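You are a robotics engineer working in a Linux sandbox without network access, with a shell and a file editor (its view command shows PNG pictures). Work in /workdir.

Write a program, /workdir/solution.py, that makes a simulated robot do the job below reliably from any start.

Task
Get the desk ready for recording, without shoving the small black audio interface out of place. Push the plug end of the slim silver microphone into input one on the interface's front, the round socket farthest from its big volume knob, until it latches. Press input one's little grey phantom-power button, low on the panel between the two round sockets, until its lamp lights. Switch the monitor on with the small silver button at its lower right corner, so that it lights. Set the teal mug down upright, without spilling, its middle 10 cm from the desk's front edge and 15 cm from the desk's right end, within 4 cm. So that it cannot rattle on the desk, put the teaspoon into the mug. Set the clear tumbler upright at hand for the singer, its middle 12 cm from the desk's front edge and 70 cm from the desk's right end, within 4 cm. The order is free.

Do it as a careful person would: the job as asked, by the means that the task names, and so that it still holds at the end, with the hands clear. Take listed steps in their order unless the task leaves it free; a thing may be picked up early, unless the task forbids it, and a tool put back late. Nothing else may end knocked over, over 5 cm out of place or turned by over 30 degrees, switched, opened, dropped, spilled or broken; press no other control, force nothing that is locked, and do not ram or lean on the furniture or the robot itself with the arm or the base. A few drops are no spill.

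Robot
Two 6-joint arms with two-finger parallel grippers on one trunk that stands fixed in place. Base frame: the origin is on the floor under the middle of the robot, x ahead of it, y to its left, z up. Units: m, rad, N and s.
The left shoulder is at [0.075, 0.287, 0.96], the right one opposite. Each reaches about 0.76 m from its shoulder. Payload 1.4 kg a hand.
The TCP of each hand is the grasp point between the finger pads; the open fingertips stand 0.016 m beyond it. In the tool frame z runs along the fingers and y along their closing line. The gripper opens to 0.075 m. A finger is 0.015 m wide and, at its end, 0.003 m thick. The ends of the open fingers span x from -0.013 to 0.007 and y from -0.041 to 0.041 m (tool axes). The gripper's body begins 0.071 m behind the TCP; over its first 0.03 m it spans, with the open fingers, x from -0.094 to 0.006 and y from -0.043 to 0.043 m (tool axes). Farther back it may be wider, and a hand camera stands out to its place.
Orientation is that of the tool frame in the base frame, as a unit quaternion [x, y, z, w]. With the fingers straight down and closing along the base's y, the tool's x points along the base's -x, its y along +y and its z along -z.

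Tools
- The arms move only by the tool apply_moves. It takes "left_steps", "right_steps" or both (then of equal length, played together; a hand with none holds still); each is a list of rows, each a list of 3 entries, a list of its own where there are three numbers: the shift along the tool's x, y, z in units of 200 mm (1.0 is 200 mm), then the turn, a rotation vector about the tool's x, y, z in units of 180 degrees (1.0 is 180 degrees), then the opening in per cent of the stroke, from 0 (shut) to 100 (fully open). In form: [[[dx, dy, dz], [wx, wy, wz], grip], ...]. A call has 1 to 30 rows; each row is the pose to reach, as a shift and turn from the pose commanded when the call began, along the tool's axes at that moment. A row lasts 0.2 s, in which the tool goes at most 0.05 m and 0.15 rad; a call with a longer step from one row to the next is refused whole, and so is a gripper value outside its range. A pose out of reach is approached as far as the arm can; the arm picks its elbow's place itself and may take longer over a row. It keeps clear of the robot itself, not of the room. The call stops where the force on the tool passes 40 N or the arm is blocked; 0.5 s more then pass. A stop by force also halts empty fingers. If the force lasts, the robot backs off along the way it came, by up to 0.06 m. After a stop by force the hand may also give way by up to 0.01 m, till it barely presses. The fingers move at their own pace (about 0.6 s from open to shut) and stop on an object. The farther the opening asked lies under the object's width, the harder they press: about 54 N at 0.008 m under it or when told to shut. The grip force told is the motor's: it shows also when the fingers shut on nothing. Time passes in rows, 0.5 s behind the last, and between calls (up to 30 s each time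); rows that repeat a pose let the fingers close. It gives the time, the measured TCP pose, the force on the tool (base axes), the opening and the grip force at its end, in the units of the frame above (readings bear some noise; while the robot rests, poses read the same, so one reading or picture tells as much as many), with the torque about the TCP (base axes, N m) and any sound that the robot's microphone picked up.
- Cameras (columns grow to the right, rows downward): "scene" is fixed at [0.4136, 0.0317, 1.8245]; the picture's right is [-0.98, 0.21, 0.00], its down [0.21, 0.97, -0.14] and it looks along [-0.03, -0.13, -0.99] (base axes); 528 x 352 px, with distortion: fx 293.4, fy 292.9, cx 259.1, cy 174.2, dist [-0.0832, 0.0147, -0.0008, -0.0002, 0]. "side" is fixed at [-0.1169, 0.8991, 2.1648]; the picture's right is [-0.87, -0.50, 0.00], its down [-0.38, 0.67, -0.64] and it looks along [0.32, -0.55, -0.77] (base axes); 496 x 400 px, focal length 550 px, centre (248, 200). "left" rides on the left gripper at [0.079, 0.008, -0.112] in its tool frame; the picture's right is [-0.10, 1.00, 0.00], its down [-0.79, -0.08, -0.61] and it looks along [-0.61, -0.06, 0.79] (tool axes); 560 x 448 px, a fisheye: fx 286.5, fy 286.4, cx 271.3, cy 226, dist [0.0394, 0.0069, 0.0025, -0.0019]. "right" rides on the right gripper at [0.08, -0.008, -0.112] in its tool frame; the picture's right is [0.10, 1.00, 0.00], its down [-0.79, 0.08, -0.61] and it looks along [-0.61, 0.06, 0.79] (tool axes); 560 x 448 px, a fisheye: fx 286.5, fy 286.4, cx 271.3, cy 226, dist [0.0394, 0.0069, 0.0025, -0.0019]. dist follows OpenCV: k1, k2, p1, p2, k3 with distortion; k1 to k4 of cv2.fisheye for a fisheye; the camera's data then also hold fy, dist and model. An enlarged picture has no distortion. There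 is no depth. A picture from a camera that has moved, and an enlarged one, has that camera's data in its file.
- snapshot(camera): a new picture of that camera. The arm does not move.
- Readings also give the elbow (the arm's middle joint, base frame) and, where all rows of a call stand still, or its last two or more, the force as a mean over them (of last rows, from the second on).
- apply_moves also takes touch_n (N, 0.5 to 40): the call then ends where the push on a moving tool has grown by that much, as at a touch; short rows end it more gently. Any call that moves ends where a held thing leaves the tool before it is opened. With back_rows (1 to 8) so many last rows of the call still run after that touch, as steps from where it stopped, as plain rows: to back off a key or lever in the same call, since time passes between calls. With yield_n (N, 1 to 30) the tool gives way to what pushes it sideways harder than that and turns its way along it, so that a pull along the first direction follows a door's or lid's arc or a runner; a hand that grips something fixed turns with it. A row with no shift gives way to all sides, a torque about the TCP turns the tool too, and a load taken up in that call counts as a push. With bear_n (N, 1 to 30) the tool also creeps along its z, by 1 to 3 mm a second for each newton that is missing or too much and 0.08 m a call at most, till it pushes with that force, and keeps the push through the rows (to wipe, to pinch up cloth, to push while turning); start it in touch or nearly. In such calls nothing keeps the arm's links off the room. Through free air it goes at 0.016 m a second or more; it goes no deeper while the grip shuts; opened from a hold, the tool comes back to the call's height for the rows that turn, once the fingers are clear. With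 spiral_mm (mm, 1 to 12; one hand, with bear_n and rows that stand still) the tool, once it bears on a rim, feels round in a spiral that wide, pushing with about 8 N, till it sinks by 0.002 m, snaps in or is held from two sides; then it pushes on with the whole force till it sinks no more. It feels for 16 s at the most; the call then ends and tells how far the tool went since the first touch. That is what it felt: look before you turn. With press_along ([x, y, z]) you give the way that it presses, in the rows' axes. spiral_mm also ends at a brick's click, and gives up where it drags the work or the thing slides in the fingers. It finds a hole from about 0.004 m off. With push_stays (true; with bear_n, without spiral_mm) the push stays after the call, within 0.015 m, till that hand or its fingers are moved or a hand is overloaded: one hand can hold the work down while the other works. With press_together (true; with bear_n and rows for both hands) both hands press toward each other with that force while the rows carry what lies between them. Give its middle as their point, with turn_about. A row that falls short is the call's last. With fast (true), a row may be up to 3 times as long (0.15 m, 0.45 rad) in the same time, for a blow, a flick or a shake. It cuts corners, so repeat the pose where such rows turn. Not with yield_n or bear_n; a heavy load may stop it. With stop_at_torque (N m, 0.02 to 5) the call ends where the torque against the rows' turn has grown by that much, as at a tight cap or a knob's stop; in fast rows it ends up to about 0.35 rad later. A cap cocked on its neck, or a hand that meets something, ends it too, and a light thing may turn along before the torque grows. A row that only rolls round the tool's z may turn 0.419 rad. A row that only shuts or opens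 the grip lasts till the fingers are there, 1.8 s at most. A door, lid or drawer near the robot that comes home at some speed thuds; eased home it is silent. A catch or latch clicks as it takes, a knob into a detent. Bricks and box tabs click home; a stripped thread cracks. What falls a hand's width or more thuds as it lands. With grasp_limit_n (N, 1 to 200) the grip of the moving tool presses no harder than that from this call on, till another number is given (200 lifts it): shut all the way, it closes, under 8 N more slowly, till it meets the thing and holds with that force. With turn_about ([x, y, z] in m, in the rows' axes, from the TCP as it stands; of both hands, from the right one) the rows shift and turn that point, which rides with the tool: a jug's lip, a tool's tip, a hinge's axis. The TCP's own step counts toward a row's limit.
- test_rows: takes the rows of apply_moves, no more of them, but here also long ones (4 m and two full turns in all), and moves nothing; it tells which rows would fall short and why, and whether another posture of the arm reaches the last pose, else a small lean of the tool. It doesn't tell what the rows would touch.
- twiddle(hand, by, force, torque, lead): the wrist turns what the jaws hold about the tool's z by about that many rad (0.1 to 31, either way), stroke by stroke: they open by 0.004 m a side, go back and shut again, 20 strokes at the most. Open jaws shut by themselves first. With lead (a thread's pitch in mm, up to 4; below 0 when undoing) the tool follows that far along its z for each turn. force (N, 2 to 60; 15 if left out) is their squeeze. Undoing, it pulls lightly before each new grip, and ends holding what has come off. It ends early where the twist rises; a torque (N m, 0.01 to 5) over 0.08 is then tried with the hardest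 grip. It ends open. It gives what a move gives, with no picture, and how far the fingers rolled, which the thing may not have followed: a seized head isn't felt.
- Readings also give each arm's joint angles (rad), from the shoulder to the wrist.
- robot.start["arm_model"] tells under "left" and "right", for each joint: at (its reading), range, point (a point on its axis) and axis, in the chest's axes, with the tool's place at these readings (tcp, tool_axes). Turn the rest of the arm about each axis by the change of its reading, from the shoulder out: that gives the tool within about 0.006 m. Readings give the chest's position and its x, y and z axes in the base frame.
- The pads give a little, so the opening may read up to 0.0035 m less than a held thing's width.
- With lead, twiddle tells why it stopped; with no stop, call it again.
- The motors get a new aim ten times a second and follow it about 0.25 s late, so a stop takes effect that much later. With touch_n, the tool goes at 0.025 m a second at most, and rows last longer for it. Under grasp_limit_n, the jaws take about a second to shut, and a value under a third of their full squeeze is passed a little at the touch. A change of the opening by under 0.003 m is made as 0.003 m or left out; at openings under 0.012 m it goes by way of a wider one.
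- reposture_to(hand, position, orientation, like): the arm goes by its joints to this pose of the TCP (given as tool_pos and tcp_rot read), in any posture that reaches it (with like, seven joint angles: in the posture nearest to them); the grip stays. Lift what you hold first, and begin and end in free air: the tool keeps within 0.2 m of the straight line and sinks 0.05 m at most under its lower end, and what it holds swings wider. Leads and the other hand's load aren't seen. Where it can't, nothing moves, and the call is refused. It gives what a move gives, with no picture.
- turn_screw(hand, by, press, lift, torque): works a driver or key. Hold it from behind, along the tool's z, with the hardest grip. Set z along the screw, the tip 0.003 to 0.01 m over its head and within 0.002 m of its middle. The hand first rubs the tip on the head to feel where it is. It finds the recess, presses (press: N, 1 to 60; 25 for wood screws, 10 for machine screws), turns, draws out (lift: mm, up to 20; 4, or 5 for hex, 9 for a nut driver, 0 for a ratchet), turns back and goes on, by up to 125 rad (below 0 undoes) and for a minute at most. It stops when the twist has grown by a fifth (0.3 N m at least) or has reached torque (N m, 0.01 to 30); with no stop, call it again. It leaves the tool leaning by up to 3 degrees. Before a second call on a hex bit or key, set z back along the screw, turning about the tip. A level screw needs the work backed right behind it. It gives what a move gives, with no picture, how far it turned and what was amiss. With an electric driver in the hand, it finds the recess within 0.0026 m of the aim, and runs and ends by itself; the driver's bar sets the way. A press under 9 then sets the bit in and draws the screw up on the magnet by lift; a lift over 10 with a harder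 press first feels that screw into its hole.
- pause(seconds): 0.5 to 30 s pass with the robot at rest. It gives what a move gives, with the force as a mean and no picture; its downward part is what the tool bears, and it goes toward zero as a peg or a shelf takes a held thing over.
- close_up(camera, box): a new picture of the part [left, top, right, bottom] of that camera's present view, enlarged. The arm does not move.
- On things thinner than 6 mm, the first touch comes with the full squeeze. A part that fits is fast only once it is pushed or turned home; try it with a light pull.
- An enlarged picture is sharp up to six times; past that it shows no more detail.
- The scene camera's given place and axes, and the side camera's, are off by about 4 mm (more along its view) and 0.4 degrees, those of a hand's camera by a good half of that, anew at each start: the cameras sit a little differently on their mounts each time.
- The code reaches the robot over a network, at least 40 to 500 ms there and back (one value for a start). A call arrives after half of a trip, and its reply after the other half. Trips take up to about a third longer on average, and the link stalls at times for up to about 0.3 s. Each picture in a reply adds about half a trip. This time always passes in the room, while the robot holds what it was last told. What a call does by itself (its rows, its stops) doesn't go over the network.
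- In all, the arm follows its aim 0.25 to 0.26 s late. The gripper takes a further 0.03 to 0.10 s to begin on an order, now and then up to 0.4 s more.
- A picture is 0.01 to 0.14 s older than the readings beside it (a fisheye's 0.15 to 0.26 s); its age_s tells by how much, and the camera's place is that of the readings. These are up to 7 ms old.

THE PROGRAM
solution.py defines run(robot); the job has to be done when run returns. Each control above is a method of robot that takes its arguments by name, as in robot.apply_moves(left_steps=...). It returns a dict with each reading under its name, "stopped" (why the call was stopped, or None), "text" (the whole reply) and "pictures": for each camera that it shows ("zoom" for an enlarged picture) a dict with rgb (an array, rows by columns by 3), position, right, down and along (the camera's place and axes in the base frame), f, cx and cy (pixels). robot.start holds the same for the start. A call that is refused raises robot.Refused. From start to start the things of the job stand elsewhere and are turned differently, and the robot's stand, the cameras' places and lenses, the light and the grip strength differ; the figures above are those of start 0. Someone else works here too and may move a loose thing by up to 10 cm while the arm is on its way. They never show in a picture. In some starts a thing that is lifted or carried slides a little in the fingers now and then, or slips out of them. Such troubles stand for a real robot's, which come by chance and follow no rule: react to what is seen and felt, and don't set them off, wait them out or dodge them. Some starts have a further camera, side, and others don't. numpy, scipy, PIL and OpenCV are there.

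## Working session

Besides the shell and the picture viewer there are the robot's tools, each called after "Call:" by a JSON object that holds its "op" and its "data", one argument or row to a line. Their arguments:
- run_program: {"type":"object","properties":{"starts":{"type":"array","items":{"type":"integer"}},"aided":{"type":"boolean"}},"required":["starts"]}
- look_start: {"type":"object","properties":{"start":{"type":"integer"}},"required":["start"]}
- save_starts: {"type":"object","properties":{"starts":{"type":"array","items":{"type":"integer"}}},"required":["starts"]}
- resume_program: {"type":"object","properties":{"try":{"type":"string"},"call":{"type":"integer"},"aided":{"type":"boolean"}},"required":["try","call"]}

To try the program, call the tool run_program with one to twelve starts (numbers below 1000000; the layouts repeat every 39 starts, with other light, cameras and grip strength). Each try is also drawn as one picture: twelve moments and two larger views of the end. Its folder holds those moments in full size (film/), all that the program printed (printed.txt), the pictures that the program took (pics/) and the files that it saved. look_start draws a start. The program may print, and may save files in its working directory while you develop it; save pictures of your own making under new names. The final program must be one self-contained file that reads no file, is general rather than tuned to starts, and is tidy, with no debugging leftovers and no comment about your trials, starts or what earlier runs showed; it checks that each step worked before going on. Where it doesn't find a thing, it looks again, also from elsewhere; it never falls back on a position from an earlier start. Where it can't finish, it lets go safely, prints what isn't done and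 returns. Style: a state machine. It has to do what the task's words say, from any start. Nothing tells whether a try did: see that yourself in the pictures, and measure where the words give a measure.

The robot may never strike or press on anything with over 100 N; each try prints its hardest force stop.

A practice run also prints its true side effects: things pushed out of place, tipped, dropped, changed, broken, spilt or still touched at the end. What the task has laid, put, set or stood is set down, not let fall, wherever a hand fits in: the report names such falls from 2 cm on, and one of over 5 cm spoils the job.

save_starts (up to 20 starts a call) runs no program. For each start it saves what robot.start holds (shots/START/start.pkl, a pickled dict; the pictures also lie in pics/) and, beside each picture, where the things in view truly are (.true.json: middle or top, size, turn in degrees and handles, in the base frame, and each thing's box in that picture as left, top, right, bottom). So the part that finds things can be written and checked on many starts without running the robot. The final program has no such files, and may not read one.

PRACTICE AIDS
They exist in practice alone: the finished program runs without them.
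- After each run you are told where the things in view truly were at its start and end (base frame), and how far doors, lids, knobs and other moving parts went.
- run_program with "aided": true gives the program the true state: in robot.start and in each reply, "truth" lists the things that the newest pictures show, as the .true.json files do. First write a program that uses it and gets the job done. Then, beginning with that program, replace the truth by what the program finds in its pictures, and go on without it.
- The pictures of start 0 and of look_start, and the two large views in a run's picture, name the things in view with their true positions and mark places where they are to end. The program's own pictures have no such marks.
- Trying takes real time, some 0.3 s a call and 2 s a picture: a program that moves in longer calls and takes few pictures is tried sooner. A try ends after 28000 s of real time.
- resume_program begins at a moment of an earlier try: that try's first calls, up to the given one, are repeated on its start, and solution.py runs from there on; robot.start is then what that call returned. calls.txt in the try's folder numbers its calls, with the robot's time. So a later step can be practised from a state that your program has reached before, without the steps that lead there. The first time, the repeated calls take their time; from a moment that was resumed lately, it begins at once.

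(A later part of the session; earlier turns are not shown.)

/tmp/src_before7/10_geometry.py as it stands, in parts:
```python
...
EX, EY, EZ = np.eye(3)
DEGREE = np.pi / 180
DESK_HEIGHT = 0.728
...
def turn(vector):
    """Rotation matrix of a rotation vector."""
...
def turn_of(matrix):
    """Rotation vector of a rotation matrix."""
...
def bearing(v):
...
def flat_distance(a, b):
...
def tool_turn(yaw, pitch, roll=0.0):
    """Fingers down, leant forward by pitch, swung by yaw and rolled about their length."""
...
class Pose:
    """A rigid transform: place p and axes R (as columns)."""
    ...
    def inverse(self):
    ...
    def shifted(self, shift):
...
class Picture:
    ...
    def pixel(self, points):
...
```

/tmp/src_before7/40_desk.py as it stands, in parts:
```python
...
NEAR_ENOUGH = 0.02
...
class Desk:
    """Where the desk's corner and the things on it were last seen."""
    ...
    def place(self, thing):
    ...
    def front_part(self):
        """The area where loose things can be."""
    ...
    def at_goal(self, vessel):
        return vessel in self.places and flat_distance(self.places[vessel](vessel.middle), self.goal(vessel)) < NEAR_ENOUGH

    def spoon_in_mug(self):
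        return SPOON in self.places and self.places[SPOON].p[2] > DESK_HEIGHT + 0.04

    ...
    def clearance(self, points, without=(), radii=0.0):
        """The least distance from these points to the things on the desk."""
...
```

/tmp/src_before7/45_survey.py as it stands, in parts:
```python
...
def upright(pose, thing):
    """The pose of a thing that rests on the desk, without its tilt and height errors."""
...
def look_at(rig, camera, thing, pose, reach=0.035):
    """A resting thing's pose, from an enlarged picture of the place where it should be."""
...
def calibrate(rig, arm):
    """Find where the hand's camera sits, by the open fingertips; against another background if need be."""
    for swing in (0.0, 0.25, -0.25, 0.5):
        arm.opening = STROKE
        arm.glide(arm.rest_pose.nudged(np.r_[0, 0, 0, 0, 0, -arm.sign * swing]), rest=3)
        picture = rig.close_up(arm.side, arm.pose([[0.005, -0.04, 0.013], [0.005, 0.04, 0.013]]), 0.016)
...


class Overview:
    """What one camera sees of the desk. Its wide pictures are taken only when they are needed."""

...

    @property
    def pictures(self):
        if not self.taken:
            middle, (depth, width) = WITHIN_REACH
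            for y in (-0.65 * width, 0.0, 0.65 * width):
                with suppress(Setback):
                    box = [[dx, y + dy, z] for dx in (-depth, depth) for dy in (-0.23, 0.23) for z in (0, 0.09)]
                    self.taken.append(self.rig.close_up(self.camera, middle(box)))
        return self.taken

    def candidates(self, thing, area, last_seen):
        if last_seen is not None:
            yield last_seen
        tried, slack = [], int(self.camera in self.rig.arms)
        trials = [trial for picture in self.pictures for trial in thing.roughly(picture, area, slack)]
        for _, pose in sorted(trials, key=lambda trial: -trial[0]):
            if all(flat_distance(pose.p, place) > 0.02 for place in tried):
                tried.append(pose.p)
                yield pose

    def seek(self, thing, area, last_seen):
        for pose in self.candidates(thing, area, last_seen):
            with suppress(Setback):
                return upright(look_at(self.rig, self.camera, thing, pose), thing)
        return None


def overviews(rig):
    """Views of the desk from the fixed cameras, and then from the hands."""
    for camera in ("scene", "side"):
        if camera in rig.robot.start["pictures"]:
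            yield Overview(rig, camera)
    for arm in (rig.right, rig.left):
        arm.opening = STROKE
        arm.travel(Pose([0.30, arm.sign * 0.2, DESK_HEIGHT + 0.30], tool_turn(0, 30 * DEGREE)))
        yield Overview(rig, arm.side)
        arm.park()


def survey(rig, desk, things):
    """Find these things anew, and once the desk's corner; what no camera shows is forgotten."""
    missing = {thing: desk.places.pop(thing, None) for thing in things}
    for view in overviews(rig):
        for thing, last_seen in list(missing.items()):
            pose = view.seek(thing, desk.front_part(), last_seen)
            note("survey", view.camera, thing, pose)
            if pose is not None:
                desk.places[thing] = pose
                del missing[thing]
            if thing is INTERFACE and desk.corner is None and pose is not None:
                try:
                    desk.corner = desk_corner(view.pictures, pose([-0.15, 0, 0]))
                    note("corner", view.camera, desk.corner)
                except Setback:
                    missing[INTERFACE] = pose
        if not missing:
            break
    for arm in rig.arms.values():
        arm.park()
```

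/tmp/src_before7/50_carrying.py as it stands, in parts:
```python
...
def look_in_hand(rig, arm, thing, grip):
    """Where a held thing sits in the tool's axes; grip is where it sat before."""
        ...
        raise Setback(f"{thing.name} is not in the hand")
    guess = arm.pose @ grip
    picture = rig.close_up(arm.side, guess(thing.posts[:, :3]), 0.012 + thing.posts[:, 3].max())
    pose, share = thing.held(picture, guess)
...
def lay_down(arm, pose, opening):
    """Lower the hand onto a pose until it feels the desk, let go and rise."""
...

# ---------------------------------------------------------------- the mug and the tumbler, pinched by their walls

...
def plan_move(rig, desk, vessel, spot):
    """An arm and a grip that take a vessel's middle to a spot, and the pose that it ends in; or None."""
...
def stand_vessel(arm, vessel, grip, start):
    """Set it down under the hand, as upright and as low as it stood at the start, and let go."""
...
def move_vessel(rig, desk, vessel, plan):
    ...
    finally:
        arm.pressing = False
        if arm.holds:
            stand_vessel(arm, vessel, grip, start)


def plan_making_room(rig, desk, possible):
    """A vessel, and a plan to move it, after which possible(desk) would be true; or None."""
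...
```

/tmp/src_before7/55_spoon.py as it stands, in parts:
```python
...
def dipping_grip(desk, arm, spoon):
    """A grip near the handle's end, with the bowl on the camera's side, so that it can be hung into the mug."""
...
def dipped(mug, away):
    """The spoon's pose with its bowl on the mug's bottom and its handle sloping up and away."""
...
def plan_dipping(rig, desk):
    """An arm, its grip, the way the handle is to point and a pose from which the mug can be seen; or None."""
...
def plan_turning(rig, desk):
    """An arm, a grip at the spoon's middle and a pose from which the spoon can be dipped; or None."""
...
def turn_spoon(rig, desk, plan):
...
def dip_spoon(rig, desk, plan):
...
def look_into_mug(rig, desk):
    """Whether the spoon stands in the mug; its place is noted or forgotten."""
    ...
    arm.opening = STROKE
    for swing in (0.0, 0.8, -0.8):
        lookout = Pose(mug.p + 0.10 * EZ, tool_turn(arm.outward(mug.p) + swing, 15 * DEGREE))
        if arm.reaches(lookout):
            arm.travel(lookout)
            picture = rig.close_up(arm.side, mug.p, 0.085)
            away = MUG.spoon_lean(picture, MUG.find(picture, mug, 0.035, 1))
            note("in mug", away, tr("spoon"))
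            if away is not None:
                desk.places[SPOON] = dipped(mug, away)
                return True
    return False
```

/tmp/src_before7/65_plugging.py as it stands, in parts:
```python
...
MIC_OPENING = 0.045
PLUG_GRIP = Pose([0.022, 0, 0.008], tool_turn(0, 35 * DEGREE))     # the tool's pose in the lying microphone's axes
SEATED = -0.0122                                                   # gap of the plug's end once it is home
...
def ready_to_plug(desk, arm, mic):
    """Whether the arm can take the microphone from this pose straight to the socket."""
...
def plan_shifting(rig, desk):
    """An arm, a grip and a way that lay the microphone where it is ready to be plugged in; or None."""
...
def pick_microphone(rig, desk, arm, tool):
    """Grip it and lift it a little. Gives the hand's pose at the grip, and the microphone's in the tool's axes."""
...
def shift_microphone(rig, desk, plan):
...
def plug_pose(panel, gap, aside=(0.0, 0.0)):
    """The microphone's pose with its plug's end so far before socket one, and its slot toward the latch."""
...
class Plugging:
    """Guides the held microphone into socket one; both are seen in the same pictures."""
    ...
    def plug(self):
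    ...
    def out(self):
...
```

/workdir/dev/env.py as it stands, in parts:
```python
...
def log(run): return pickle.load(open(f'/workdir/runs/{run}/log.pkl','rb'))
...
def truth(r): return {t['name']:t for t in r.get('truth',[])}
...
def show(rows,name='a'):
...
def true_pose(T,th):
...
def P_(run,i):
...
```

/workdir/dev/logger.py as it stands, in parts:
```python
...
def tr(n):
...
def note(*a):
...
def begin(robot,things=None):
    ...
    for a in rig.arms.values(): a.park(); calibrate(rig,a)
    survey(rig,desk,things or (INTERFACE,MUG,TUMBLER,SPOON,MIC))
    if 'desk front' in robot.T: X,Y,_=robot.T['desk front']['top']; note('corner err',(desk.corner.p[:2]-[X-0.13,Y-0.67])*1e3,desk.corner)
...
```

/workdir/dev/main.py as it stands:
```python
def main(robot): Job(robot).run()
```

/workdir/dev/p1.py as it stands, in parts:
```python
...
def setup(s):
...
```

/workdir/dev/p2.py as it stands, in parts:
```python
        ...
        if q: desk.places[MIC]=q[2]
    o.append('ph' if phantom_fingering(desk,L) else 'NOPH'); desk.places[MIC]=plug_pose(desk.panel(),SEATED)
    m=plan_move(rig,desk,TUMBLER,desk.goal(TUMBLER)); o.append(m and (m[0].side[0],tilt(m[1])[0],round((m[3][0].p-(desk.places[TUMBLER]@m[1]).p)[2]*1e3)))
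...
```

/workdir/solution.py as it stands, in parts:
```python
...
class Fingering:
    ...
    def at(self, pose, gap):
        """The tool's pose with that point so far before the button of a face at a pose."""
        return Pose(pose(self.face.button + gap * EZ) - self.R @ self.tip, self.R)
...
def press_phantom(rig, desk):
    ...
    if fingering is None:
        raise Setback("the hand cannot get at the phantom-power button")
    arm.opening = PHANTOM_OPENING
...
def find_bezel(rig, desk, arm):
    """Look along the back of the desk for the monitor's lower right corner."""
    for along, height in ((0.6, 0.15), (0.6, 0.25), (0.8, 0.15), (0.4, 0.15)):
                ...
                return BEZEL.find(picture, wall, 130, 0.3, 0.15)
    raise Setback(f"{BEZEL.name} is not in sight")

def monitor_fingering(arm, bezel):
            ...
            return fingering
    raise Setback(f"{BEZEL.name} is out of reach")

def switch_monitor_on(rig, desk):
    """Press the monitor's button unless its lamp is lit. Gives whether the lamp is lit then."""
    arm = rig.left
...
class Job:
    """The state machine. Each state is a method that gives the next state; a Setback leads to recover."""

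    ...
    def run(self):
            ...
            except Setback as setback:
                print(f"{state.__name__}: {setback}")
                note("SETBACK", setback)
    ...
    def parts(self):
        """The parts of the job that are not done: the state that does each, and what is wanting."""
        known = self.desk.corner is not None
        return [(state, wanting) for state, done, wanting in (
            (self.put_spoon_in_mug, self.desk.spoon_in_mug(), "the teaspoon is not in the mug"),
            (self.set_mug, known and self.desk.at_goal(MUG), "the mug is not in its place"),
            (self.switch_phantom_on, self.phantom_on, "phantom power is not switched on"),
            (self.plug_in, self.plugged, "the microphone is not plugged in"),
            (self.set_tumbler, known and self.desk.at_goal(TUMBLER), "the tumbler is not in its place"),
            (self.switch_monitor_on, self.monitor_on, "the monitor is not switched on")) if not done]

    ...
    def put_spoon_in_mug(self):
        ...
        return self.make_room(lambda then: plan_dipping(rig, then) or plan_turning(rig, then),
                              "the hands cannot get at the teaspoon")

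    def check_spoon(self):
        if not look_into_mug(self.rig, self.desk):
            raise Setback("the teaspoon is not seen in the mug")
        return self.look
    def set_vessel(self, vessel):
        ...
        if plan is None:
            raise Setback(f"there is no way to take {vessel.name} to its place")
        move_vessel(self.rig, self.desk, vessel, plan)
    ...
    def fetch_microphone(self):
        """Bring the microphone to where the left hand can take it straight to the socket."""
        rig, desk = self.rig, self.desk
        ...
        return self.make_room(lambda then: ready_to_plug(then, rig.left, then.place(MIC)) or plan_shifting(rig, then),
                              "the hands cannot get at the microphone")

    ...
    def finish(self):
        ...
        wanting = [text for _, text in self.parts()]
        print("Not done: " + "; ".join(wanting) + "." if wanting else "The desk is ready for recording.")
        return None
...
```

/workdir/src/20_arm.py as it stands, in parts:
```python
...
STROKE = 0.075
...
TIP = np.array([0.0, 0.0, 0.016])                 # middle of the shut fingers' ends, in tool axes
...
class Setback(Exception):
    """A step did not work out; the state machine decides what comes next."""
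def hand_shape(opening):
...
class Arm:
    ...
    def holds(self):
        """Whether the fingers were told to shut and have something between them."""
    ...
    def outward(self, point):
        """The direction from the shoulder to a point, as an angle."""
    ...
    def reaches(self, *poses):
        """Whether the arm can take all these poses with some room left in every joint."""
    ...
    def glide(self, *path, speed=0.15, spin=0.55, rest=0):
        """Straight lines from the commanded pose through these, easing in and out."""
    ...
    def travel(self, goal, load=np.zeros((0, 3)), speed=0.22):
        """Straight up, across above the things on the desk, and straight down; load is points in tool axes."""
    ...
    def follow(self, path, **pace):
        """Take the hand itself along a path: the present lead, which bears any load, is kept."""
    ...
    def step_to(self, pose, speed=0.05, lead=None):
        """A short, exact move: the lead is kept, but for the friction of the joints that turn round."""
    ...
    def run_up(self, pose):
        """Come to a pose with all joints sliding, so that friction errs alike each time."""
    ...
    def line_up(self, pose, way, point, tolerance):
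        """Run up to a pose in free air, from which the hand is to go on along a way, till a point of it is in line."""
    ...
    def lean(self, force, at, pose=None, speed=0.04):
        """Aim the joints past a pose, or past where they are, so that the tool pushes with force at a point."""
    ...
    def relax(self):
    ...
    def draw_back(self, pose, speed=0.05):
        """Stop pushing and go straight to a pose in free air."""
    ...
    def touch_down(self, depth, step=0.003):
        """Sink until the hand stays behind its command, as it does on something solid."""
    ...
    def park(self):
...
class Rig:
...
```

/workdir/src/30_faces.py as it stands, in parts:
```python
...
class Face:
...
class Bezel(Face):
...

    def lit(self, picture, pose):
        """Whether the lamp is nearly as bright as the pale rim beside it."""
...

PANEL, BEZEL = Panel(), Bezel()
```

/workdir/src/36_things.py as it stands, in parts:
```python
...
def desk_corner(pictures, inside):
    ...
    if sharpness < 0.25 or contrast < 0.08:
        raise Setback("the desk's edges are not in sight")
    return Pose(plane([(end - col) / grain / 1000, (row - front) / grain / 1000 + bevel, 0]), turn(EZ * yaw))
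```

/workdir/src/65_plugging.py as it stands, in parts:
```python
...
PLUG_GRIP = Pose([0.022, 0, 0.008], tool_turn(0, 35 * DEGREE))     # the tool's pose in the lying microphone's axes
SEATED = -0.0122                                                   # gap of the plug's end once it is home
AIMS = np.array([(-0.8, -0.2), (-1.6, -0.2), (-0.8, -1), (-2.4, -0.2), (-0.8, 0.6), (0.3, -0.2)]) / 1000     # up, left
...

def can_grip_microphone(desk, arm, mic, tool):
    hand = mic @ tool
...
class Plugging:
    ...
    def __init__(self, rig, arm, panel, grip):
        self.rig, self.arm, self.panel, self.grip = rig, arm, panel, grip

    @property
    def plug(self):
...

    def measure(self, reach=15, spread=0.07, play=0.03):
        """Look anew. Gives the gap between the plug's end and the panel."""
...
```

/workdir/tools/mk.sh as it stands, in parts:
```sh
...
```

```bash
cd /workdir; cat > dev/b1.py <<'E'
exec(open('/workdir/dev/env.py').read())
L=log('032_start9'); T={}
n=0
for i,(nm,k,r) in enumerate(L[:200]):
    T.update(truth(r))
    if nm=='close_up' and 'look_at' in r['by'][:5] and i>105 and k['camera']=='scene':
        t=T['teaspoon']; P=true_pose(T,SPOON); p=P_('032_start9',i)
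        if not p.holds(p.pixel(P(SPOON.posts[:,:3]))).all(): continue
        t0=time.time(); out=[]
        for sc,g in SPOON.roughly(p,(Pose(P.p,np.eye(3)),(0.035,0.035)),0):
            q,s=SPOON.exactly(p,g,0); out.append((round(sc,2),round(s,2),((q.p-P.p)*1e3).round(),np.degrees(turn_of(P.R.T@q.R)).round()))
        print(i,t.get('tilt'),out[:2],round(time.time()-t0,1))
E
python3 dev/b1.py | cut -c1-220; python3 dev/p2.py
```

```text
109 18 [(0.78, np.float64(0.86), array([ 3., -9.,  0.]), array([19., -1.,  1.])), (0.71, np.float64(0.87), array([ 2., -9., -0.]), array([19., -0.,  0.]))] 0.6
113 18 [(0.78, np.float64(0.79), array([ 3., -9.,  0.]), array([19., -1.,  1.])), (0.71, np.float64(0.8), array([ 2., -9., -0.]), array([19., -0.,  0.]))] 0.6
154 18 [(0.78, np.float64(0.85), array([ 2., -9.,  0.]), array([19., -1.,  0.])), (0.71, np.float64(0.88), array([ 2., -9., -0.]), array([19., -0., -0.]))] 0.6
158 18 [(0.78, np.float64(0.78), array([ 3., -9.,  0.]), array([19., -1.,  1.])), (0.71, np.float64(0.78), array([ 3., -9.,  0.]), array([19., -0.,  0.]))] 0.6
199 18 [(0.78, np.float64(0.88), array([ 3., -9.,  0.]), array([19., -1.,  1.])), (0.71, np.float64(0.88), array([ 2., -9.,  0.]), array([19., -0.,  0.]))] 0.6
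0 turn dip ('r', 22, 15) ph ('l', 22, 15) 1.2 | 1 dip ('r', 22, 15) ph ('l', 22, 15) 0.1 | 2 dip ('r', 22, 15) ph ('l', 22, 15) 0.1 | 3 dip ('r', 22, 15) ph ('l', 22, 15) 0.1 | 4 dip ('r', 22, 15) ph ('l', 22, 15) 0.1 | 5 dip ('r', 22, 15) ph ('l', 22, 15) 0.1 | 6 turn dip ('r', 22, 15) ph ('l', 22, 15) 1.8 | 7 dip ('r', 22, 15) ph ('l', 22, 15) 0.1 | 8 dip ('r', 22, 15) ph ('l', 22, 15) 0.1 | 9 turn dip ('r', 22, 15) None ph ('l', 22, 15) 0.9 | 10 turn dip ('r', 22, 15) None ph ('l', 22, 15) 1.1 | 11 turn dip ('r', 22, 15) ph ('l', 22, 15) 1.6 | 12 dip ('r', 22, 15) ph ('l', 22, 15) 0.1 | 13 turn dip ('r', 22, 15) ph ('l', 22, 15) 1.2 | 14 turn dip ('r', 22, 15) None ph ('l', 22, 15) 1.2 | 15 dip ('r', 22, 15) ph ('l', 22, 15) 0.1 | 16 dip ('r', 22, 15) ph ('l', 22, 15) 0.1 | 17 dip ('r', 22, 15) ph ('l', 22, 15) 0.1 | 18 turn dip ('r', 22, 15) ph ('l', 22, 15) 1.3 | 19 dip ('r', 22, 15) ph ('l', 22, 15) 0.1 | 20 dip ('r', 22, 15) None ph ('l', 22, 15) 0.4 | 21 dip ('r', 22, 15) None ph ('l', 22, 15) 0.3 | 22 dip ('r', 22, 15) ph ('l', 22, 15) 0.1 | 23 dip ('r', 22, 15) ph ('l', 22, 15) 0.1 | 24 turn dip ('r', 22, 15) ph ('l', 22, 15) 1.4 | 25 dip ('r', 22, 15) ph ('l', 22, 15) 0.1 | 26 dip ('r', 22, 15) ph ('l', 22, 15) 0.1 | 27 dip ('r', 22, 15) ph ('l', 22, 15) 0.1 | 28 dip ('r', 22, 15) ph ('l', 22, 15) 0.1 | 29 dip ('r', 22, 15) ph ('l', 22, 15) 0.1 | 30 dip ('r', 22, 15) ph ('l', 22, 15) 0.1 | 31 dip ('r', 22, 15) ph ('l', 22, 15) 0.1 | 32 turn dip ('r', 22, 15) None ph ('l', 22, 15) 1.7 | 33 turn dip ('r', 22, 15) ph ('l', 22, 15) 1.3 | 34 turn dip ('r', 22, 15) ph ('l', 22, 15) 1.7 | 35 dip ('r', 22, 15) None ph ('l', 22, 15) 0.4 | 36 turn dip ('r', 22, 15) ph ('l', 22, 15) 1.5 | 37 dip ('r', 22, 15) ph ('l', 22, 15) 0.1 | 38 dip ('r', 22, 15) ph ('l', 22, 15) 0.1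 | 
```

```bash
cd /workdir; sed -i 's/^BODY_MARGIN = .*/BODY_MARGIN = np.interp(HOUSING[:, 2], (-0.2, -0.11, -0.075), (0.014, 0.017, 0.034))/' src/20_arm.py; python3 dev/p2.py | tr '|' '\n' | grep -v "dip ('r', 22, 15) ph ('l', 22, 15)"
```

```text
 9 turn dip ('r', 22, 15) ('shift', 10, array([48.,  0.])) ph ('l', 22, 15) 0.9 
 10 turn dip ('r', 22, 15) None ph ('l', 22, 15) 1.1 
 14 turn dip ('r', 22, 15) ('shift', 10, array([48.,  0.])) ph ('l', 22, 15) 1.2 
 20 dip ('r', 22, 15) ('shift', 10, array([48.,  0.])) ph ('l', 22, 15) 0.4 
 21 dip ('r', 22, 15) ('shift', 10, array([ 48., -20.])) ph ('l', 22, 15) 0.2 
 32 turn dip ('r', 22, 15) ('shift', 10, array([48.,  0.])) ph ('l', 22, 15) 1.6 
 35 dip ('r', 22, 15) ('shift', 10, array([48.,  0.])) ph ('l', 22, 15) 0.4 
 
```

```bash
cd /workdir; cat > src/60_buttons.py <<'E'


# ---------------------------------------------------------------- buttons

PHANTOM_OPENING = 0.055


class Fingering:
    """How a hand meets a face's button: its turn, the point of it that touches (in tool axes),
    and the least gap at which it is clear of the face's other controls and can still see it."""

    def __init__(self, face, R, tip, standoff):
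        self.face, self.R, self.tip, self.standoff = face, R, np.asarray(tip, float), standoff

    def at(self, pose, gap):
        """The tool's pose with that point so far before the button of a face at a pose."""
        return Pose(pose(self.face.button + gap * EZ) - self.R @ self.tip, self.R)


def look_at_face(rig, arm, face, pose, reach=25, spread=0.15, play=0.05):
    picture = rig.close_up(arm.side, pose(np.array(face.middle) / 1000), face.extent + reach / 2000)
    return face.find(picture, pose, reach, spread, play), picture


def press(rig, arm, fingering, pose, forces):
    """Line the finger up before a button by sight, lean on it till it clicks and draw straight back."""
    face, tip, standoff = fingering.face, fingering.tip, fingering.standoff
    arm.step_to(fingering.at(pose, standoff + 0.012))
    pose = look_at_face(rig, arm, face, pose, 12, 0.07)[0]
    inward = -pose.R[:, 2]
    arm.line_up(fingering.at(pose, standoff), inward, tip, 0.002)
    pose = look_at_face(rig, arm, face, pose, 10, 0.07)[0]
    note("gap", (pose.inverse()(arm.pose(tip)) - face.button) * 1e3)
    if np.linalg.norm(arm.miss(fingering.at(pose, standoff), tip, inward)) > 0.001:
        arm.line_up(fingering.at(pose, standoff), inward, tip, 0.001)
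    try:
        for force in forces:
            arm.lean(force * inward, arm.pose(tip), fingering.at(pose, -0.0012), speed=0.02)
            note("press", force, (pose.inverse()(arm.pose(tip)) - face.button) * 1e3, tr("box"))
            if "click" in rig.heard:
                break
    finally:
        arm.draw_back(fingering.at(pose, 0.035))
        note("out", (pose.inverse()(arm.pose(tip)) - face.button) * 1e3)


def plan_phantom(desk, arm):
    """A fingering, and a pose to come from that keeps clear of the hand on the lid; or None.

    The open hand lies on its side and presses with its lower finger, which passes under the gain knob.
    """
    panel = desk.panel()
    for pitch, swing in product((70, 65), (-14, -20, -26, -8)):
        R = tool_turn(bearing(-panel.R[:, 2]) + swing * DEGREE, pitch * DEGREE, -90 * DEGREE)
        fingering = Fingering(PANEL, R, [0.0015, PHANTOM_OPENING / 2 + 0.0004, TIP[2]], 0.013)
        gate = fingering.at(panel, 0.04).shifted(0.03 * EZ - 0.06 * panel.R[:, 0])
        poses = [fingering.at(panel, 0.0), fingering.at(panel, 0.045), gate]
        if arm.reaches(*poses) and all(
                desk.clearance(pose(hand_shape(PHANTOM_OPENING)), (INTERFACE,)) > 0.008 for pose in poses):
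            return fingering, gate
    return None


def press_phantom(rig, desk, plan):
    arm, panel, (fingering, gate) = rig.left, desk.panel(), plan
    arm.opening = PHANTOM_OPENING
    arm.travel(gate)
    try:
        arm.follow([fingering.at(panel, 0.045).shifted(0.01 * EZ)], speed=0.08, rest=2)
        panel = look_at_face(rig, arm, PANEL, panel, 35, 0.2, 0.15)[0]
        press(rig, arm, fingering, panel, (0, 0.8, 1.6, 2.4))
        note("pic", rig.close_up(arm.side, panel([0.04, 0, 0]), 0.07), tr("box"))
    finally:
        arm.glide(gate, speed=0.08)


def find_bezel(rig, desk, arm):
    """Look along the back of the desk for the monitor's lower right corner."""
    for along, height in ((0.6, 0.15), (0.6, 0.25), (0.8, 0.15), (0.4, 0.15)):
        wall = desk.corner @ Pose([0.45, along, height], np.c_[-EY, EZ, -EX])
        lookout = desk.corner @ Pose([0.24, along, height + 0.08], tool_turn(0, 55 * DEGREE))
        if arm.reaches(lookout):
            arm.travel(lookout)
            with suppress(Setback):
                picture = rig.close_up(arm.side, wall([[-0.15, -0.08, 0], [0.15, 0.08, 0]]))
                return BEZEL.find(picture, wall, 130, 0.3, 0.08)
    raise Setback(f"{BEZEL.name} is not in sight")


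def monitor_fingering(arm, bezel):
    for pitch in range(65, 95, 3):
        fingering = Fingering(BEZEL, tool_turn(bearing(-bezel.R[:, 2]), pitch * DEGREE), TIP - 0.0045 * EX, 0.024)
        if arm.reaches(fingering.at(bezel, -0.006), fingering.at(bezel, 0.06)):
            return fingering
    raise Setback(f"{BEZEL.name} is out of reach")


def switch_monitor_on(rig, desk):
    """Press the monitor's button unless its lamp is lit. Gives whether the lamp is lit then."""
    arm = rig.left
    arm.opening = 0.0
    bezel = find_bezel(rig, desk, arm)
    note("bezel", (bezel.p - desk.corner.p) * 1e3)
    fingering = monitor_fingering(arm, bezel)
    arm.follow([fingering.at(bezel, 0.06)], speed=0.12, rest=2)
    try:
        bezel, picture = look_at_face(rig, arm, BEZEL, bezel, 35, 0.2)
        note("bezel", (bezel.p - desk.corner.p) * 1e3)
        if not BEZEL.lit(picture, bezel):
            rig.heard = ""
            press(rig, arm, fingering, bezel, (0, 1, 2, 3, 4))
            arm.step_to(fingering.at(bezel, 0.06))
            bezel, picture = look_at_face(rig, arm, BEZEL, bezel)
    finally:
        arm.glide(arm.aim.shifted(0.08 * bezel.R[:, 2]))
    return BEZEL.lit(picture, bezel)
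E
python3 - <<'E'
def edit(path):
    global s,p
    p=path; s=open(p).read()
def rep(a,b):
    global s
    assert s.count(a)==1,(s.count(a),a); s=s.replace(a,b); open(p,'w').write(s)
def cut(a,b,new):
    global s
    i=s.index(a); j=s.index(b,i) if b else len(s); s=s[:i]+new+s[j:]; open(p,'w').write(s)
edit('src/30_faces.py')
cut('    def lit(self','\n\nPANEL, BEZEL','''    def find(self, picture, guess, *doubts):
        """Its few marks give the place well but the turn poorly, so it keeps the turn of the guess."""
        return Pose(super().find(picture, guess, *doubts).p, guess.R)

    def lit(self, picture, pose):
        """Whether the lamp, a dark dot when off, is nearly as bright as the pale rim around it."""
        green = flattened(picture, pose.shifted(pose.R @ self.lamp), 3.5, 2.5, GRAIN)[0][..., 1]
        darkest, rim = cv2.blur(green, (5, 5)).min(), np.percentile(green, 70)
        note("lamp", darkest, rim)
        return bool(darkest > 0.7 * rim)
''')

edit('src/65_plugging.py')
cut('SEATED =','def can_grip_microphone','''RIM, ENTERED, SEATED = -0.0025, -0.0045, -0.0122                   # gaps of the plug's end on its way home
AIMS = np.array([(-0.8, -0.2), (-1.4, -0.2), (-0.8, -0.8), (-0.8, 0.4), (-0.2, -0.2), (-2.2, -0.2)]) / 1000   # up, left
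LID_FORCE = 13.0


def bear_on_lid(arm, panel, force=LID_FORCE, forward=0.0):
    """Press down, and a little to the left, away from the lead that props up the interface's other end."""
    arm.lean(forward * panel.R[:, 2] - force * (EZ + 0.2 * panel.R[:, 0]), arm.pose(TIP))


def steady_interface(rig, desk):
    """Press on the lid behind input one with the right hand, so that the interface cannot slide."""
    arm, spot = rig.right, desk.panel()([0.03, 0.0215, -0.048])
    poses = (Pose(spot - R @ TIP, R) for R in (tool_turn(62 * DEGREE, pitch * DEGREE) for pitch in range(30, 65, 5)))
    pose = next((pose for pose in poses if arm.reaches(pose.shifted([0.01, 0.01, 0.04]))), None)
    if pose is None:
        raise Setback("the interface is out of reach")
    arm.opening = 0.0
    arm.travel(pose.shifted(0.045 * EZ))
    arm.glide(pose.shifted(0.03 * EZ), speed=0.03, rest=2)
    arm.touch_down(0.056, 0.004)
    note("touch", (arm.pose(TIP) - spot) * 1e3)
    for force in (3, 8, LID_FORCE):
        bear_on_lid(arm, desk.panel(), force)
    note("hold", (arm.pose(TIP) - spot) * 1e3, tr("box"))
    if arm.pose(TIP)[2] < spot[2] - 0.025:
        raise Setback("the fingers are not on the interface's lid")


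''')
cut('    def measure(self',None,'''    @property
    def gap(self):
        """Between the plug's end and the panel."""
        return self.panel.inverse()(self.plug.p)[2]

    def measure(self, reach=15, spread=0.07, play=0.03):
        """Look anew at the panel and the microphone. Gives the gap."""
        points = np.vstack([self.panel([[0.095, 0, 0], [-0.02, 0.02, 0]]), self.plug([0, 0, 0.11])])
        picture = self.rig.close_up(self.arm.side, points, reach / 1200)
        self.panel = PANEL.find(picture, self.panel, reach, spread, play)
        pose, share = MIC.held(picture, self.arm.pose @ self.grip)
        if share < MIC.least_held_share:
            raise Setback("the microphone has slipped in the hand")
        self.grip = self.arm.pose.inverse() @ pose
        note("plug", self.panel.inverse()(self.plug.p) * 1e3, np.degrees(turn_of(plug_pose(self.panel, 0).R.T @ pose.R)).round(0), share, tr("box"))
        return self.gap

    def approach(self):
        self.arm.follow([self.hand(0.032).shifted(0.004 * EZ)], speed=0.08, rest=2)
        self.measure(30, 0.15, 0.15)
        self.arm.step_to(self.hand(0.016))
        self.measure()
        self.arm.line_up(self.hand(0.004), -self.out, self.grip(MIC.END.p), 0.002)
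        self.measure()

    def enter(self):
        """Run up to places around the socket's middle until the plug sinks in under a light push."""
        drift = np.zeros(3)
        for aside in np.tile(AIMS, (3, 1)):
            goal = self.hand(RIM - 0.0005, aside)
            self.arm.run_up(goal.shifted(-drift))
            miss = self.arm.miss(goal, self.grip(MIC.END.p), self.out)
            drift += 0.4 * miss
            note("  aim", aside * 1e3, self.panel.inverse()(self.plug.p) * 1e3)
            if np.linalg.norm(miss) < 0.0015:
                self.arm.lean(-3 * self.out, self.plug.p)
                if self.measure(20, 0.1, 0.08) < ENTERED:
                    return
                self.arm.draw_back(self.hand(0.004))
        raise Setback("the plug does not find the socket")

    def push(self, force):
        """Push along the socket's axis, turning the microphone into line about its plug's end.

        The hand on the lid takes up what the interface's feet cannot.
        """
        forward = float(np.clip(force - 4, 0, 4))
        if forward != self.forward or not self.rig.right.pressing:
            bear_on_lid(self.rig.right, self.panel, forward=forward)
            self.forward = forward
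        lined_up = Pose(self.plug.p, (plug_pose(self.panel, 0) @ MIC.END).R) @ (self.grip @ MIC.END).inverse()
        self.arm.lean(-force * self.out, self.plug.p, lined_up)

    def ease_off(self):
        if self.forward:
            self.arm.lean(-4 * self.out, self.plug.p)
            bear_on_lid(self.rig.right, self.panel)
            self.forward = 0.0
        self.arm.relax()

    def latch(self):
        """Push harder and harder till it snaps home. A jolt that stops the arms only ends that push."""
        for force in (4, 5, 6, 7, 8, 9, 10, 12):
            with suppress(Setback):
                self.push(force)
            note("push", force)
            if "snap" in self.rig.heard or not SEATED < self.measure(20, 0.1, 0.08) < ENTERED:
                break
        self.ease_off()
        if "snap" not in self.rig.heard:
            self.push(-3)
            home = self.measure() < SEATED
            self.arm.relax()
            if not home:
                raise Setback("the plug has not latched")

    def back_out(self):
        if self.arm.pressing:
            self.ease_off()
        if self.gap < 0.01:
            self.arm.draw_back(self.arm.pose.shifted((0.025 - self.gap) * self.out), speed=0.03)


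def plug_microphone(rig, desk):
    arm = rig.left
    hand, grip = pick_microphone(rig, desk, arm, PLUG_GRIP)
    plugging, rig.heard = Plugging(rig, arm, desk.panel(), grip), ""
    try:
        plugging.grip = look_in_hand(rig, arm, MIC, grip)
        plugging.approach()
        plugging.enter()
        plugging.latch()
    except Setback:
        if "snap" not in rig.heard:
            if arm.holds:
                plugging.back_out()
                arm.follow([hand.shifted(0.02 * EZ)], speed=0.08, rest=1)
                lay_down(arm, hand, MIC_OPENING)
            raise
    desk.places[MIC] = plug_pose(desk.panel(), SEATED)
    arm.grip(0.04)
    note("seated", plugging.measure(20, 0.1, 0.08))
    arm.glide(arm.aim.shifted(0.035 * EZ + 0.005 * plugging.out), speed=0.05, rest=1)
    note("pic", rig.close_up(arm.side, plugging.panel([0.03, 0, 0.02]), 0.07), tr("mic"), tr("box"))
''')
rep('''        self.rig, self.arm, self.panel, self.grip = rig, arm, panel, grip
''','''        self.rig, self.arm, self.panel, self.grip = rig, arm, panel, grip
        self.forward = 0.0                        # how hard the hand on the lid draws it against the plug
''')

edit('src/40_desk.py')
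rep('''    def spoon_in_mug(self):''','''    def plugged(self):
        return MIC in self.places and self.places[MIC].p[2] > DESK_HEIGHT + MIC.level + 0.005

    def spoon_in_mug(self):''')

edit('src/45_survey.py')
cut('    def seek(self',None,'''    def seek(self, thing, area, last_seen):
        for pose in self.candidates(thing, area, last_seen):
            with suppress(Setback):
                return upright(look_at(self.rig, self.camera, thing, pose), thing)
        return None


class HandOverview(Overview):
    """What a raised hand sees. From so far its camera errs by centimetres, so it goes near what it finds."""

    def __init__(self, rig, arm):
        super().__init__(rig, arm.side)
        self.arm, self.lookout = arm, Pose([0.30, arm.sign * 0.2, DESK_HEIGHT + 0.30], tool_turn(0, 30 * DEGREE))

    def seek(self, thing, area, last_seen):
        self.arm.opening = STROKE
        self.arm.travel(self.lookout)
        pose = super().seek(thing, area, last_seen)
        if pose is not None and thing is not INTERFACE:
            with suppress(Setback):
                look_down_on(self.arm, [*pose.p[:2], DESK_HEIGHT + 0.16])
                pose = upright(look_at(self.rig, self.camera, thing, pose, 0.06), thing)
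        return pose


def look_down_on(arm, point, swing=0.0):
    """Take the open hand to a point, turned so that its camera shows what lies under it."""
    poses = (Pose(point, tool_turn(arm.outward(point) + swing, pitch * DEGREE)) for pitch in (15, 0, 30))
    lookout = next((pose for pose in poses if arm.reaches(pose)), None)
    if lookout is None:
        raise Setback(f"the {arm.side} hand cannot get over {np.round(point, 2)}")
    arm.opening = STROKE
    arm.travel(lookout)


def fixed_views(rig):
    return [Overview(rig, camera) for camera in ("scene", "side") if camera in rig.robot.start["pictures"]]


def hand_views(rig):
    for arm in (rig.right, rig.left):
        yield HandOverview(rig, arm)
        arm.park()


def survey(desk, things, views):
    """Find these things anew, and once the desk's corner. Gives what no view shows, which is forgotten."""
    missing = {thing: desk.places.pop(thing, None) for thing in things}
    for view in views:
        for thing, last_seen in list(missing.items()):
            pose = view.seek(thing, desk.front_part(), last_seen)
            note("survey", view.camera, thing, pose)
            if pose is not None:
                desk.places[thing] = pose
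                del missing[thing]
            if thing is INTERFACE and desk.corner is None and pose is not None:
                try:
                    desk.corner = desk_corner(view.pictures, pose([-0.15, 0, 0]))
                    note("corner", view.camera, desk.corner)
                except Setback:
                    missing[INTERFACE] = pose
        if not missing:
            break
    return list(missing)
''')

edit('src/55_spoon.py')
cut('    arm.opening = STROKE\n    for swing in (0.0, 0.8',None,'''    for swing in (0.0, 0.8, -0.8):
        with suppress(Setback):
            look_down_on(arm, mug.p + 0.10 * EZ, swing)
            picture = rig.close_up(arm.side, mug.p, 0.085)
            away = MUG.spoon_lean(picture, MUG.find(picture, mug, 0.035, 1))
            note("in mug", away, tr("spoon"))
            if away is not None:
                desk.places[SPOON] = dipped(mug, away)
                return True
    return False
''')

edit('src/50_carrying.py')
rep('''    guess = arm.pose @ grip
''','''    if thing is SPOON and arm.width < 0.003:
        return grip                               # it has rolled on edge, and shows no outline
    guess = arm.pose @ grip
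''')
rep('''        arm.pressing = False
        if arm.holds:
            stand_vessel(arm, vessel, grip, start)
''','''        arm.pressing = arm.holds
        if arm.holds:
            stand_vessel(arm, vessel, grip, start)
''')
rep('''# ---------------------------------------------------------------- the mug and''','''def let_go(arm):
    """Lower whatever the hand still holds till it rests on something, and open."""
    with suppress(Setback):
        arm.glide(arm.aim.shifted(-0.012 * EZ), speed=0.03, rest=1)
        arm.touch_down(0.25, 0.005)
        arm.relax()
    arm.grip(arm.width + 0.02)
    arm.glide(arm.aim.shifted(0.04 * EZ), speed=0.05)


# ---------------------------------------------------------------- the mug and''')
E
cat > src/80_job.py <<'E'


# ---------------------------------------------------------------- the job

MOST_TRIES = 8                                    # at any one part of the job
MOST_SETBACKS = 30


class Job:
    """The state machine. Each state is a method that gives the next state; a Setback leads to recover."""

    def __init__(self, robot):
        self.rig, self.desk = Rig(robot), Desk()
        self.tries = Counter()
        self.missing = []
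        self.phantom_on = self.monitor_on = False

    def run(self):
        state, setbacks = self.prepare, 0
        while state is not None:
            note("==", state.__name__)
            try:
                state = state()
            except Setback as setback:
                print(f"{state.__name__}: {setback}")
                note("SETBACK", setback)
                setbacks += 1
                state = self.recover if setbacks < MOST_SETBACKS else self.finish

    def parts(self):
        """The parts of the job that are not done: the state that does each, and what is wanting."""
        desk = self.desk
        return [(state, wanting) for state, done, wanting in (
            (self.put_spoon_in_mug, desk.spoon_in_mug(), "the teaspoon is not in the mug"),
            (self.set_mug, desk.at_goal(MUG), "the mug is not in its place"),
            (self.switch_phantom_on, self.phantom_on, "phantom power is not switched on"),
            (self.plug_in, desk.plugged(), "the microphone is not plugged in"),
            (self.set_tumbler, desk.at_goal(TUMBLER), "the tumbler is not in its place"),
            (self.switch_monitor_on, self.monitor_on, "the monitor is not switched on")) if not done]

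    def clear_away(self):
        """Take both hands off the desk. Where one is in the other's way, it gets a second turn."""
        for arm in (self.rig.left, self.rig.right):
            with suppress(Setback):
                if arm.pressing:
                    arm.relax()
                    arm.glide(arm.aim.shifted(0.04 * EZ), speed=0.06)
                arm.park()
        for arm in self.rig.arms.values():
            arm.park()

    def make_room(self, possible, why):
        found = plan_making_room(self.rig, self.desk, possible)
        if found is None:
            raise Setback(why)
        self.clear_away()
        move_vessel(self.rig, self.desk, *found)

    def microphone_ready(self):
        return ready_to_plug(self.desk, self.rig.left, self.desk.place(MIC))

    # The states that look and decide.

    def prepare(self):
        for arm in self.rig.arms.values():
            arm.settle_at(arm.pose)
        for arm in self.rig.arms.values():
            arm.park()
            calibrate(self.rig, arm)
        return self.look

    def look(self):
        """With the hands out of the way, find the interface and everything that is still loose."""
        desk = self.desk
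        self.clear_away()
        things = [INTERFACE, MUG, TUMBLER] + [SPOON] * (not desk.spoon_in_mug()) + [MIC] * (not desk.plugged())
        self.missing = survey(desk, things, fixed_views(self.rig))
        if desk.spoon_in_mug() and (MUG in self.missing or flat_distance(desk.place(SPOON).p, desk.place(MUG).p) > 0.04):
            self.missing.append(SPOON)
        return self.search if self.missing else self.choose

    def look_past_hand(self):
        """Find the microphone anew while the right hand stays on the interface's lid."""
        self.rig.left.park()
        return self.look if survey(self.desk, [MIC, TUMBLER], fixed_views(self.rig)) else self.choose

    def search(self):
        """Look with the hands' cameras for what the fixed ones do not show."""
        rig, desk = self.rig, self.desk
        if SPOON in self.missing and MUG in desk.places and look_into_mug(rig, desk):
            self.missing.remove(SPOON)
        if self.missing and self.tries[self.search] < MOST_TRIES:
            self.tries[self.search] += 1
            self.clear_away()
            self.missing = survey(desk, self.missing, hand_views(rig))
        self.clear_away()
        if desk.corner is None:
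            raise Setback("the desk's edges are not in sight")
        return self.choose

    def choose(self):
        for state, _ in self.parts():
            if self.tries[state] < MOST_TRIES:
                if self.rig.right.pressing and state not in (self.switch_phantom_on, self.plug_in):
                    return self.look
                self.tries[state] += 1
                return state
        return self.finish

    def recover(self):
        for arm in self.rig.arms.values():
            if arm.holds:
                let_go(arm)
        self.tries[self.recover] += self.rig.right.pressing
        steadied = self.rig.right.pressing and not self.desk.plugged() and self.tries[self.recover] % 4
        return self.look_past_hand if steadied else self.look

    # The states that do the parts of the job.

    def put_spoon_in_mug(self):
        rig, desk = self.rig, self.desk
        plan = plan_dipping(rig, desk)
        if plan:
            dip_spoon(rig, desk, plan)
            return self.check_spoon
        plan = not dipping_grip(desk, rig.right, desk.place(SPOON)) and plan_turning(rig, desk)
        if plan:
            turn_spoon(rig, desk, plan)
        else:
            self.make_room(lambda then: plan_dipping(rig, then) or plan_turning(rig, then),
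                           "the hands cannot get at the teaspoon")
        return self.look

    def check_spoon(self):
        if not look_into_mug(self.rig, self.desk):
            raise Setback("the teaspoon is not seen in the mug")
        return self.look

    def set_vessel(self, vessel):
        rig, desk = self.rig, self.desk
        plan = plan_move(rig, desk, vessel, desk.goal(vessel))
        if plan:
            move_vessel(rig, desk, vessel, plan)
        else:
            self.make_room(lambda then: plan_move(rig, then, vessel, desk.goal(vessel)),
                           f"there is no way to take {vessel.name} to its place")

    def set_mug(self):
        self.set_vessel(MUG)
        return self.check_spoon if self.desk.spoon_in_mug() else self.look

    def set_tumbler(self):
        self.set_vessel(TUMBLER)
        return self.look

    def fetch_microphone(self):
        """Bring the microphone to where the left hand can take it straight to the socket."""
        rig, desk = self.rig, self.desk
        plan = plan_shifting(rig, desk)
        if plan is None:
            self.make_room(lambda then: ready_to_plug(then, rig.left, then.place(MIC)) or plan_shifting(rig, then),
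                           "the hands cannot get at the microphone")
            return self.look
        if plan[0] is rig.right:
            self.clear_away()
        shift_microphone(rig, desk, plan)
        return self.look_past_hand if rig.right.pressing else self.look

    def switch_phantom_on(self):
        """The button is pressed first, while the microphone is not yet in the hand's way."""
        rig, desk = self.rig, self.desk
        if self.tries[self.switch_phantom_on] < 4 and not desk.plugged() and not self.microphone_ready():
            return self.fetch_microphone
        plan = plan_phantom(desk, rig.left)
        if plan is None:
            self.make_room(lambda then: plan_phantom(then, rig.left), "the hand cannot get at the phantom-power button")
            return self.look
        if not rig.right.pressing:
            steady_interface(rig, desk)
        rig.heard = ""
        try:
            press_phantom(rig, desk, plan)
        finally:
            self.phantom_on = "click" in rig.heard
        return self.choose

    def plug_in(self):
        if not self.microphone_ready():
            return self.fetch_microphone
        if not self.rig.right.pressing:
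            steady_interface(self.rig, self.desk)
        plug_microphone(self.rig, self.desk)
        return self.look

    def switch_monitor_on(self):
        self.monitor_on = switch_monitor_on(self.rig, self.desk)
        return self.look

    def finish(self):
        for arm in self.rig.arms.values():
            with suppress(Setback):
                if arm.holds:
                    let_go(arm)
        with suppress(Setback):
            self.clear_away()
        wanting = [text for _, text in self.parts()]
        print("Not done: " + "; ".join(wanting) + "." if wanting else "The desk is ready for recording.")
        return None
E
python3 - <<'E'
p='/workdir/src/40_desk.py'; s=open(p).read()
a='''        return vessel in self.places and flat_distance(self.places[vessel](vessel.middle), self.goal(vessel)) < NEAR_ENOUGH
'''
b='''        return (self.corner is not None and vessel in self.places
                and flat_distance(self.places[vessel](vessel.middle), self.goal(vessel)) < NEAR_ENOUGH)
'''
assert a in s; open(p,'w').write(s.replace(a,b))
p='/workdir/dev/logger.py'; s=open(p).read()
s=s.replace("survey(rig,desk,things or (INTERFACE,MUG,TUMBLER,SPOON,MIC))","survey(desk,things or (INTERFACE,MUG,TUMBLER,SPOON,MIC),fixed_views(rig))"); open(p,'w').write(s)
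E
sed -i 's/phantom_fingering/plan_phantom/' dev/p2.py; python3 dev/p2.py | tr '|' '\n' | grep -v "dip ('r', 22, 15) ph ('l', 22, 15)"
```

```text
 9 turn dip ('r', 22, 15) ('shift', 10, array([48.,  0.])) ph ('l', 22, 15) 0.8 
 10 turn dip ('r', 22, 15) None ph ('l', 22, 15) 1.1 
 14 turn dip ('r', 22, 15) ('shift', 10, array([48.,  0.])) ph ('l', 22, 15) 1.1 
 20 dip ('r', 22, 15) ('shift', 10, array([48.,  0.])) ph ('l', 22, 15) 0.4 
 21 dip ('r', 22, 15) ('shift', 10, array([ 48., -20.])) ph ('l', 22, 15) 0.2 
 32 turn dip ('r', 22, 15) ('shift', 10, array([48.,  0.])) ph ('l', 22, 15) 1.5 
 35 dip ('r', 22, 15) ('shift', 10, array([48.,  0.])) ph ('l', 22, 15) 0.4 
 
```

```bash
cd /workdir; cat > dev/b1.py <<'E'
exec(open('dev/p1.py').read().split("if __name__")[0])
rig,desk=setup(10); del desk.places[SPOON]; desk.places[MUG]=Pose(desk.goal(MUG),np.eye(3))
print({t.name:p.p for t,p in desk.places.items()}); t=time.time()
f=plan_making_room(rig,desk,lambda then: ready_to_plug(then, rig.left, then.place(MIC)) or plan_shifting(rig, then))
print(f and (f[0].name,f[1][2].p,desk.goal(f[0])),time.time()-t)
E
python3 dev/b1.py; tools/mk.sh dev/main.py
```

```text
{'the mug': array([ 0.305, -0.22 ,  0.823]), 'the tumbler': array([0.423, 0.198, 0.82 ]), 'the microphone': array([0.282, 0.25 , 0.738]), 'the interface': array([ 0.505, -0.007,  0.778])}
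('the tumbler', array([0.325, 0.38 , 0.82 ]), array([0.325, 0.33 , 0.82 ])) 2.0880320072174072
```

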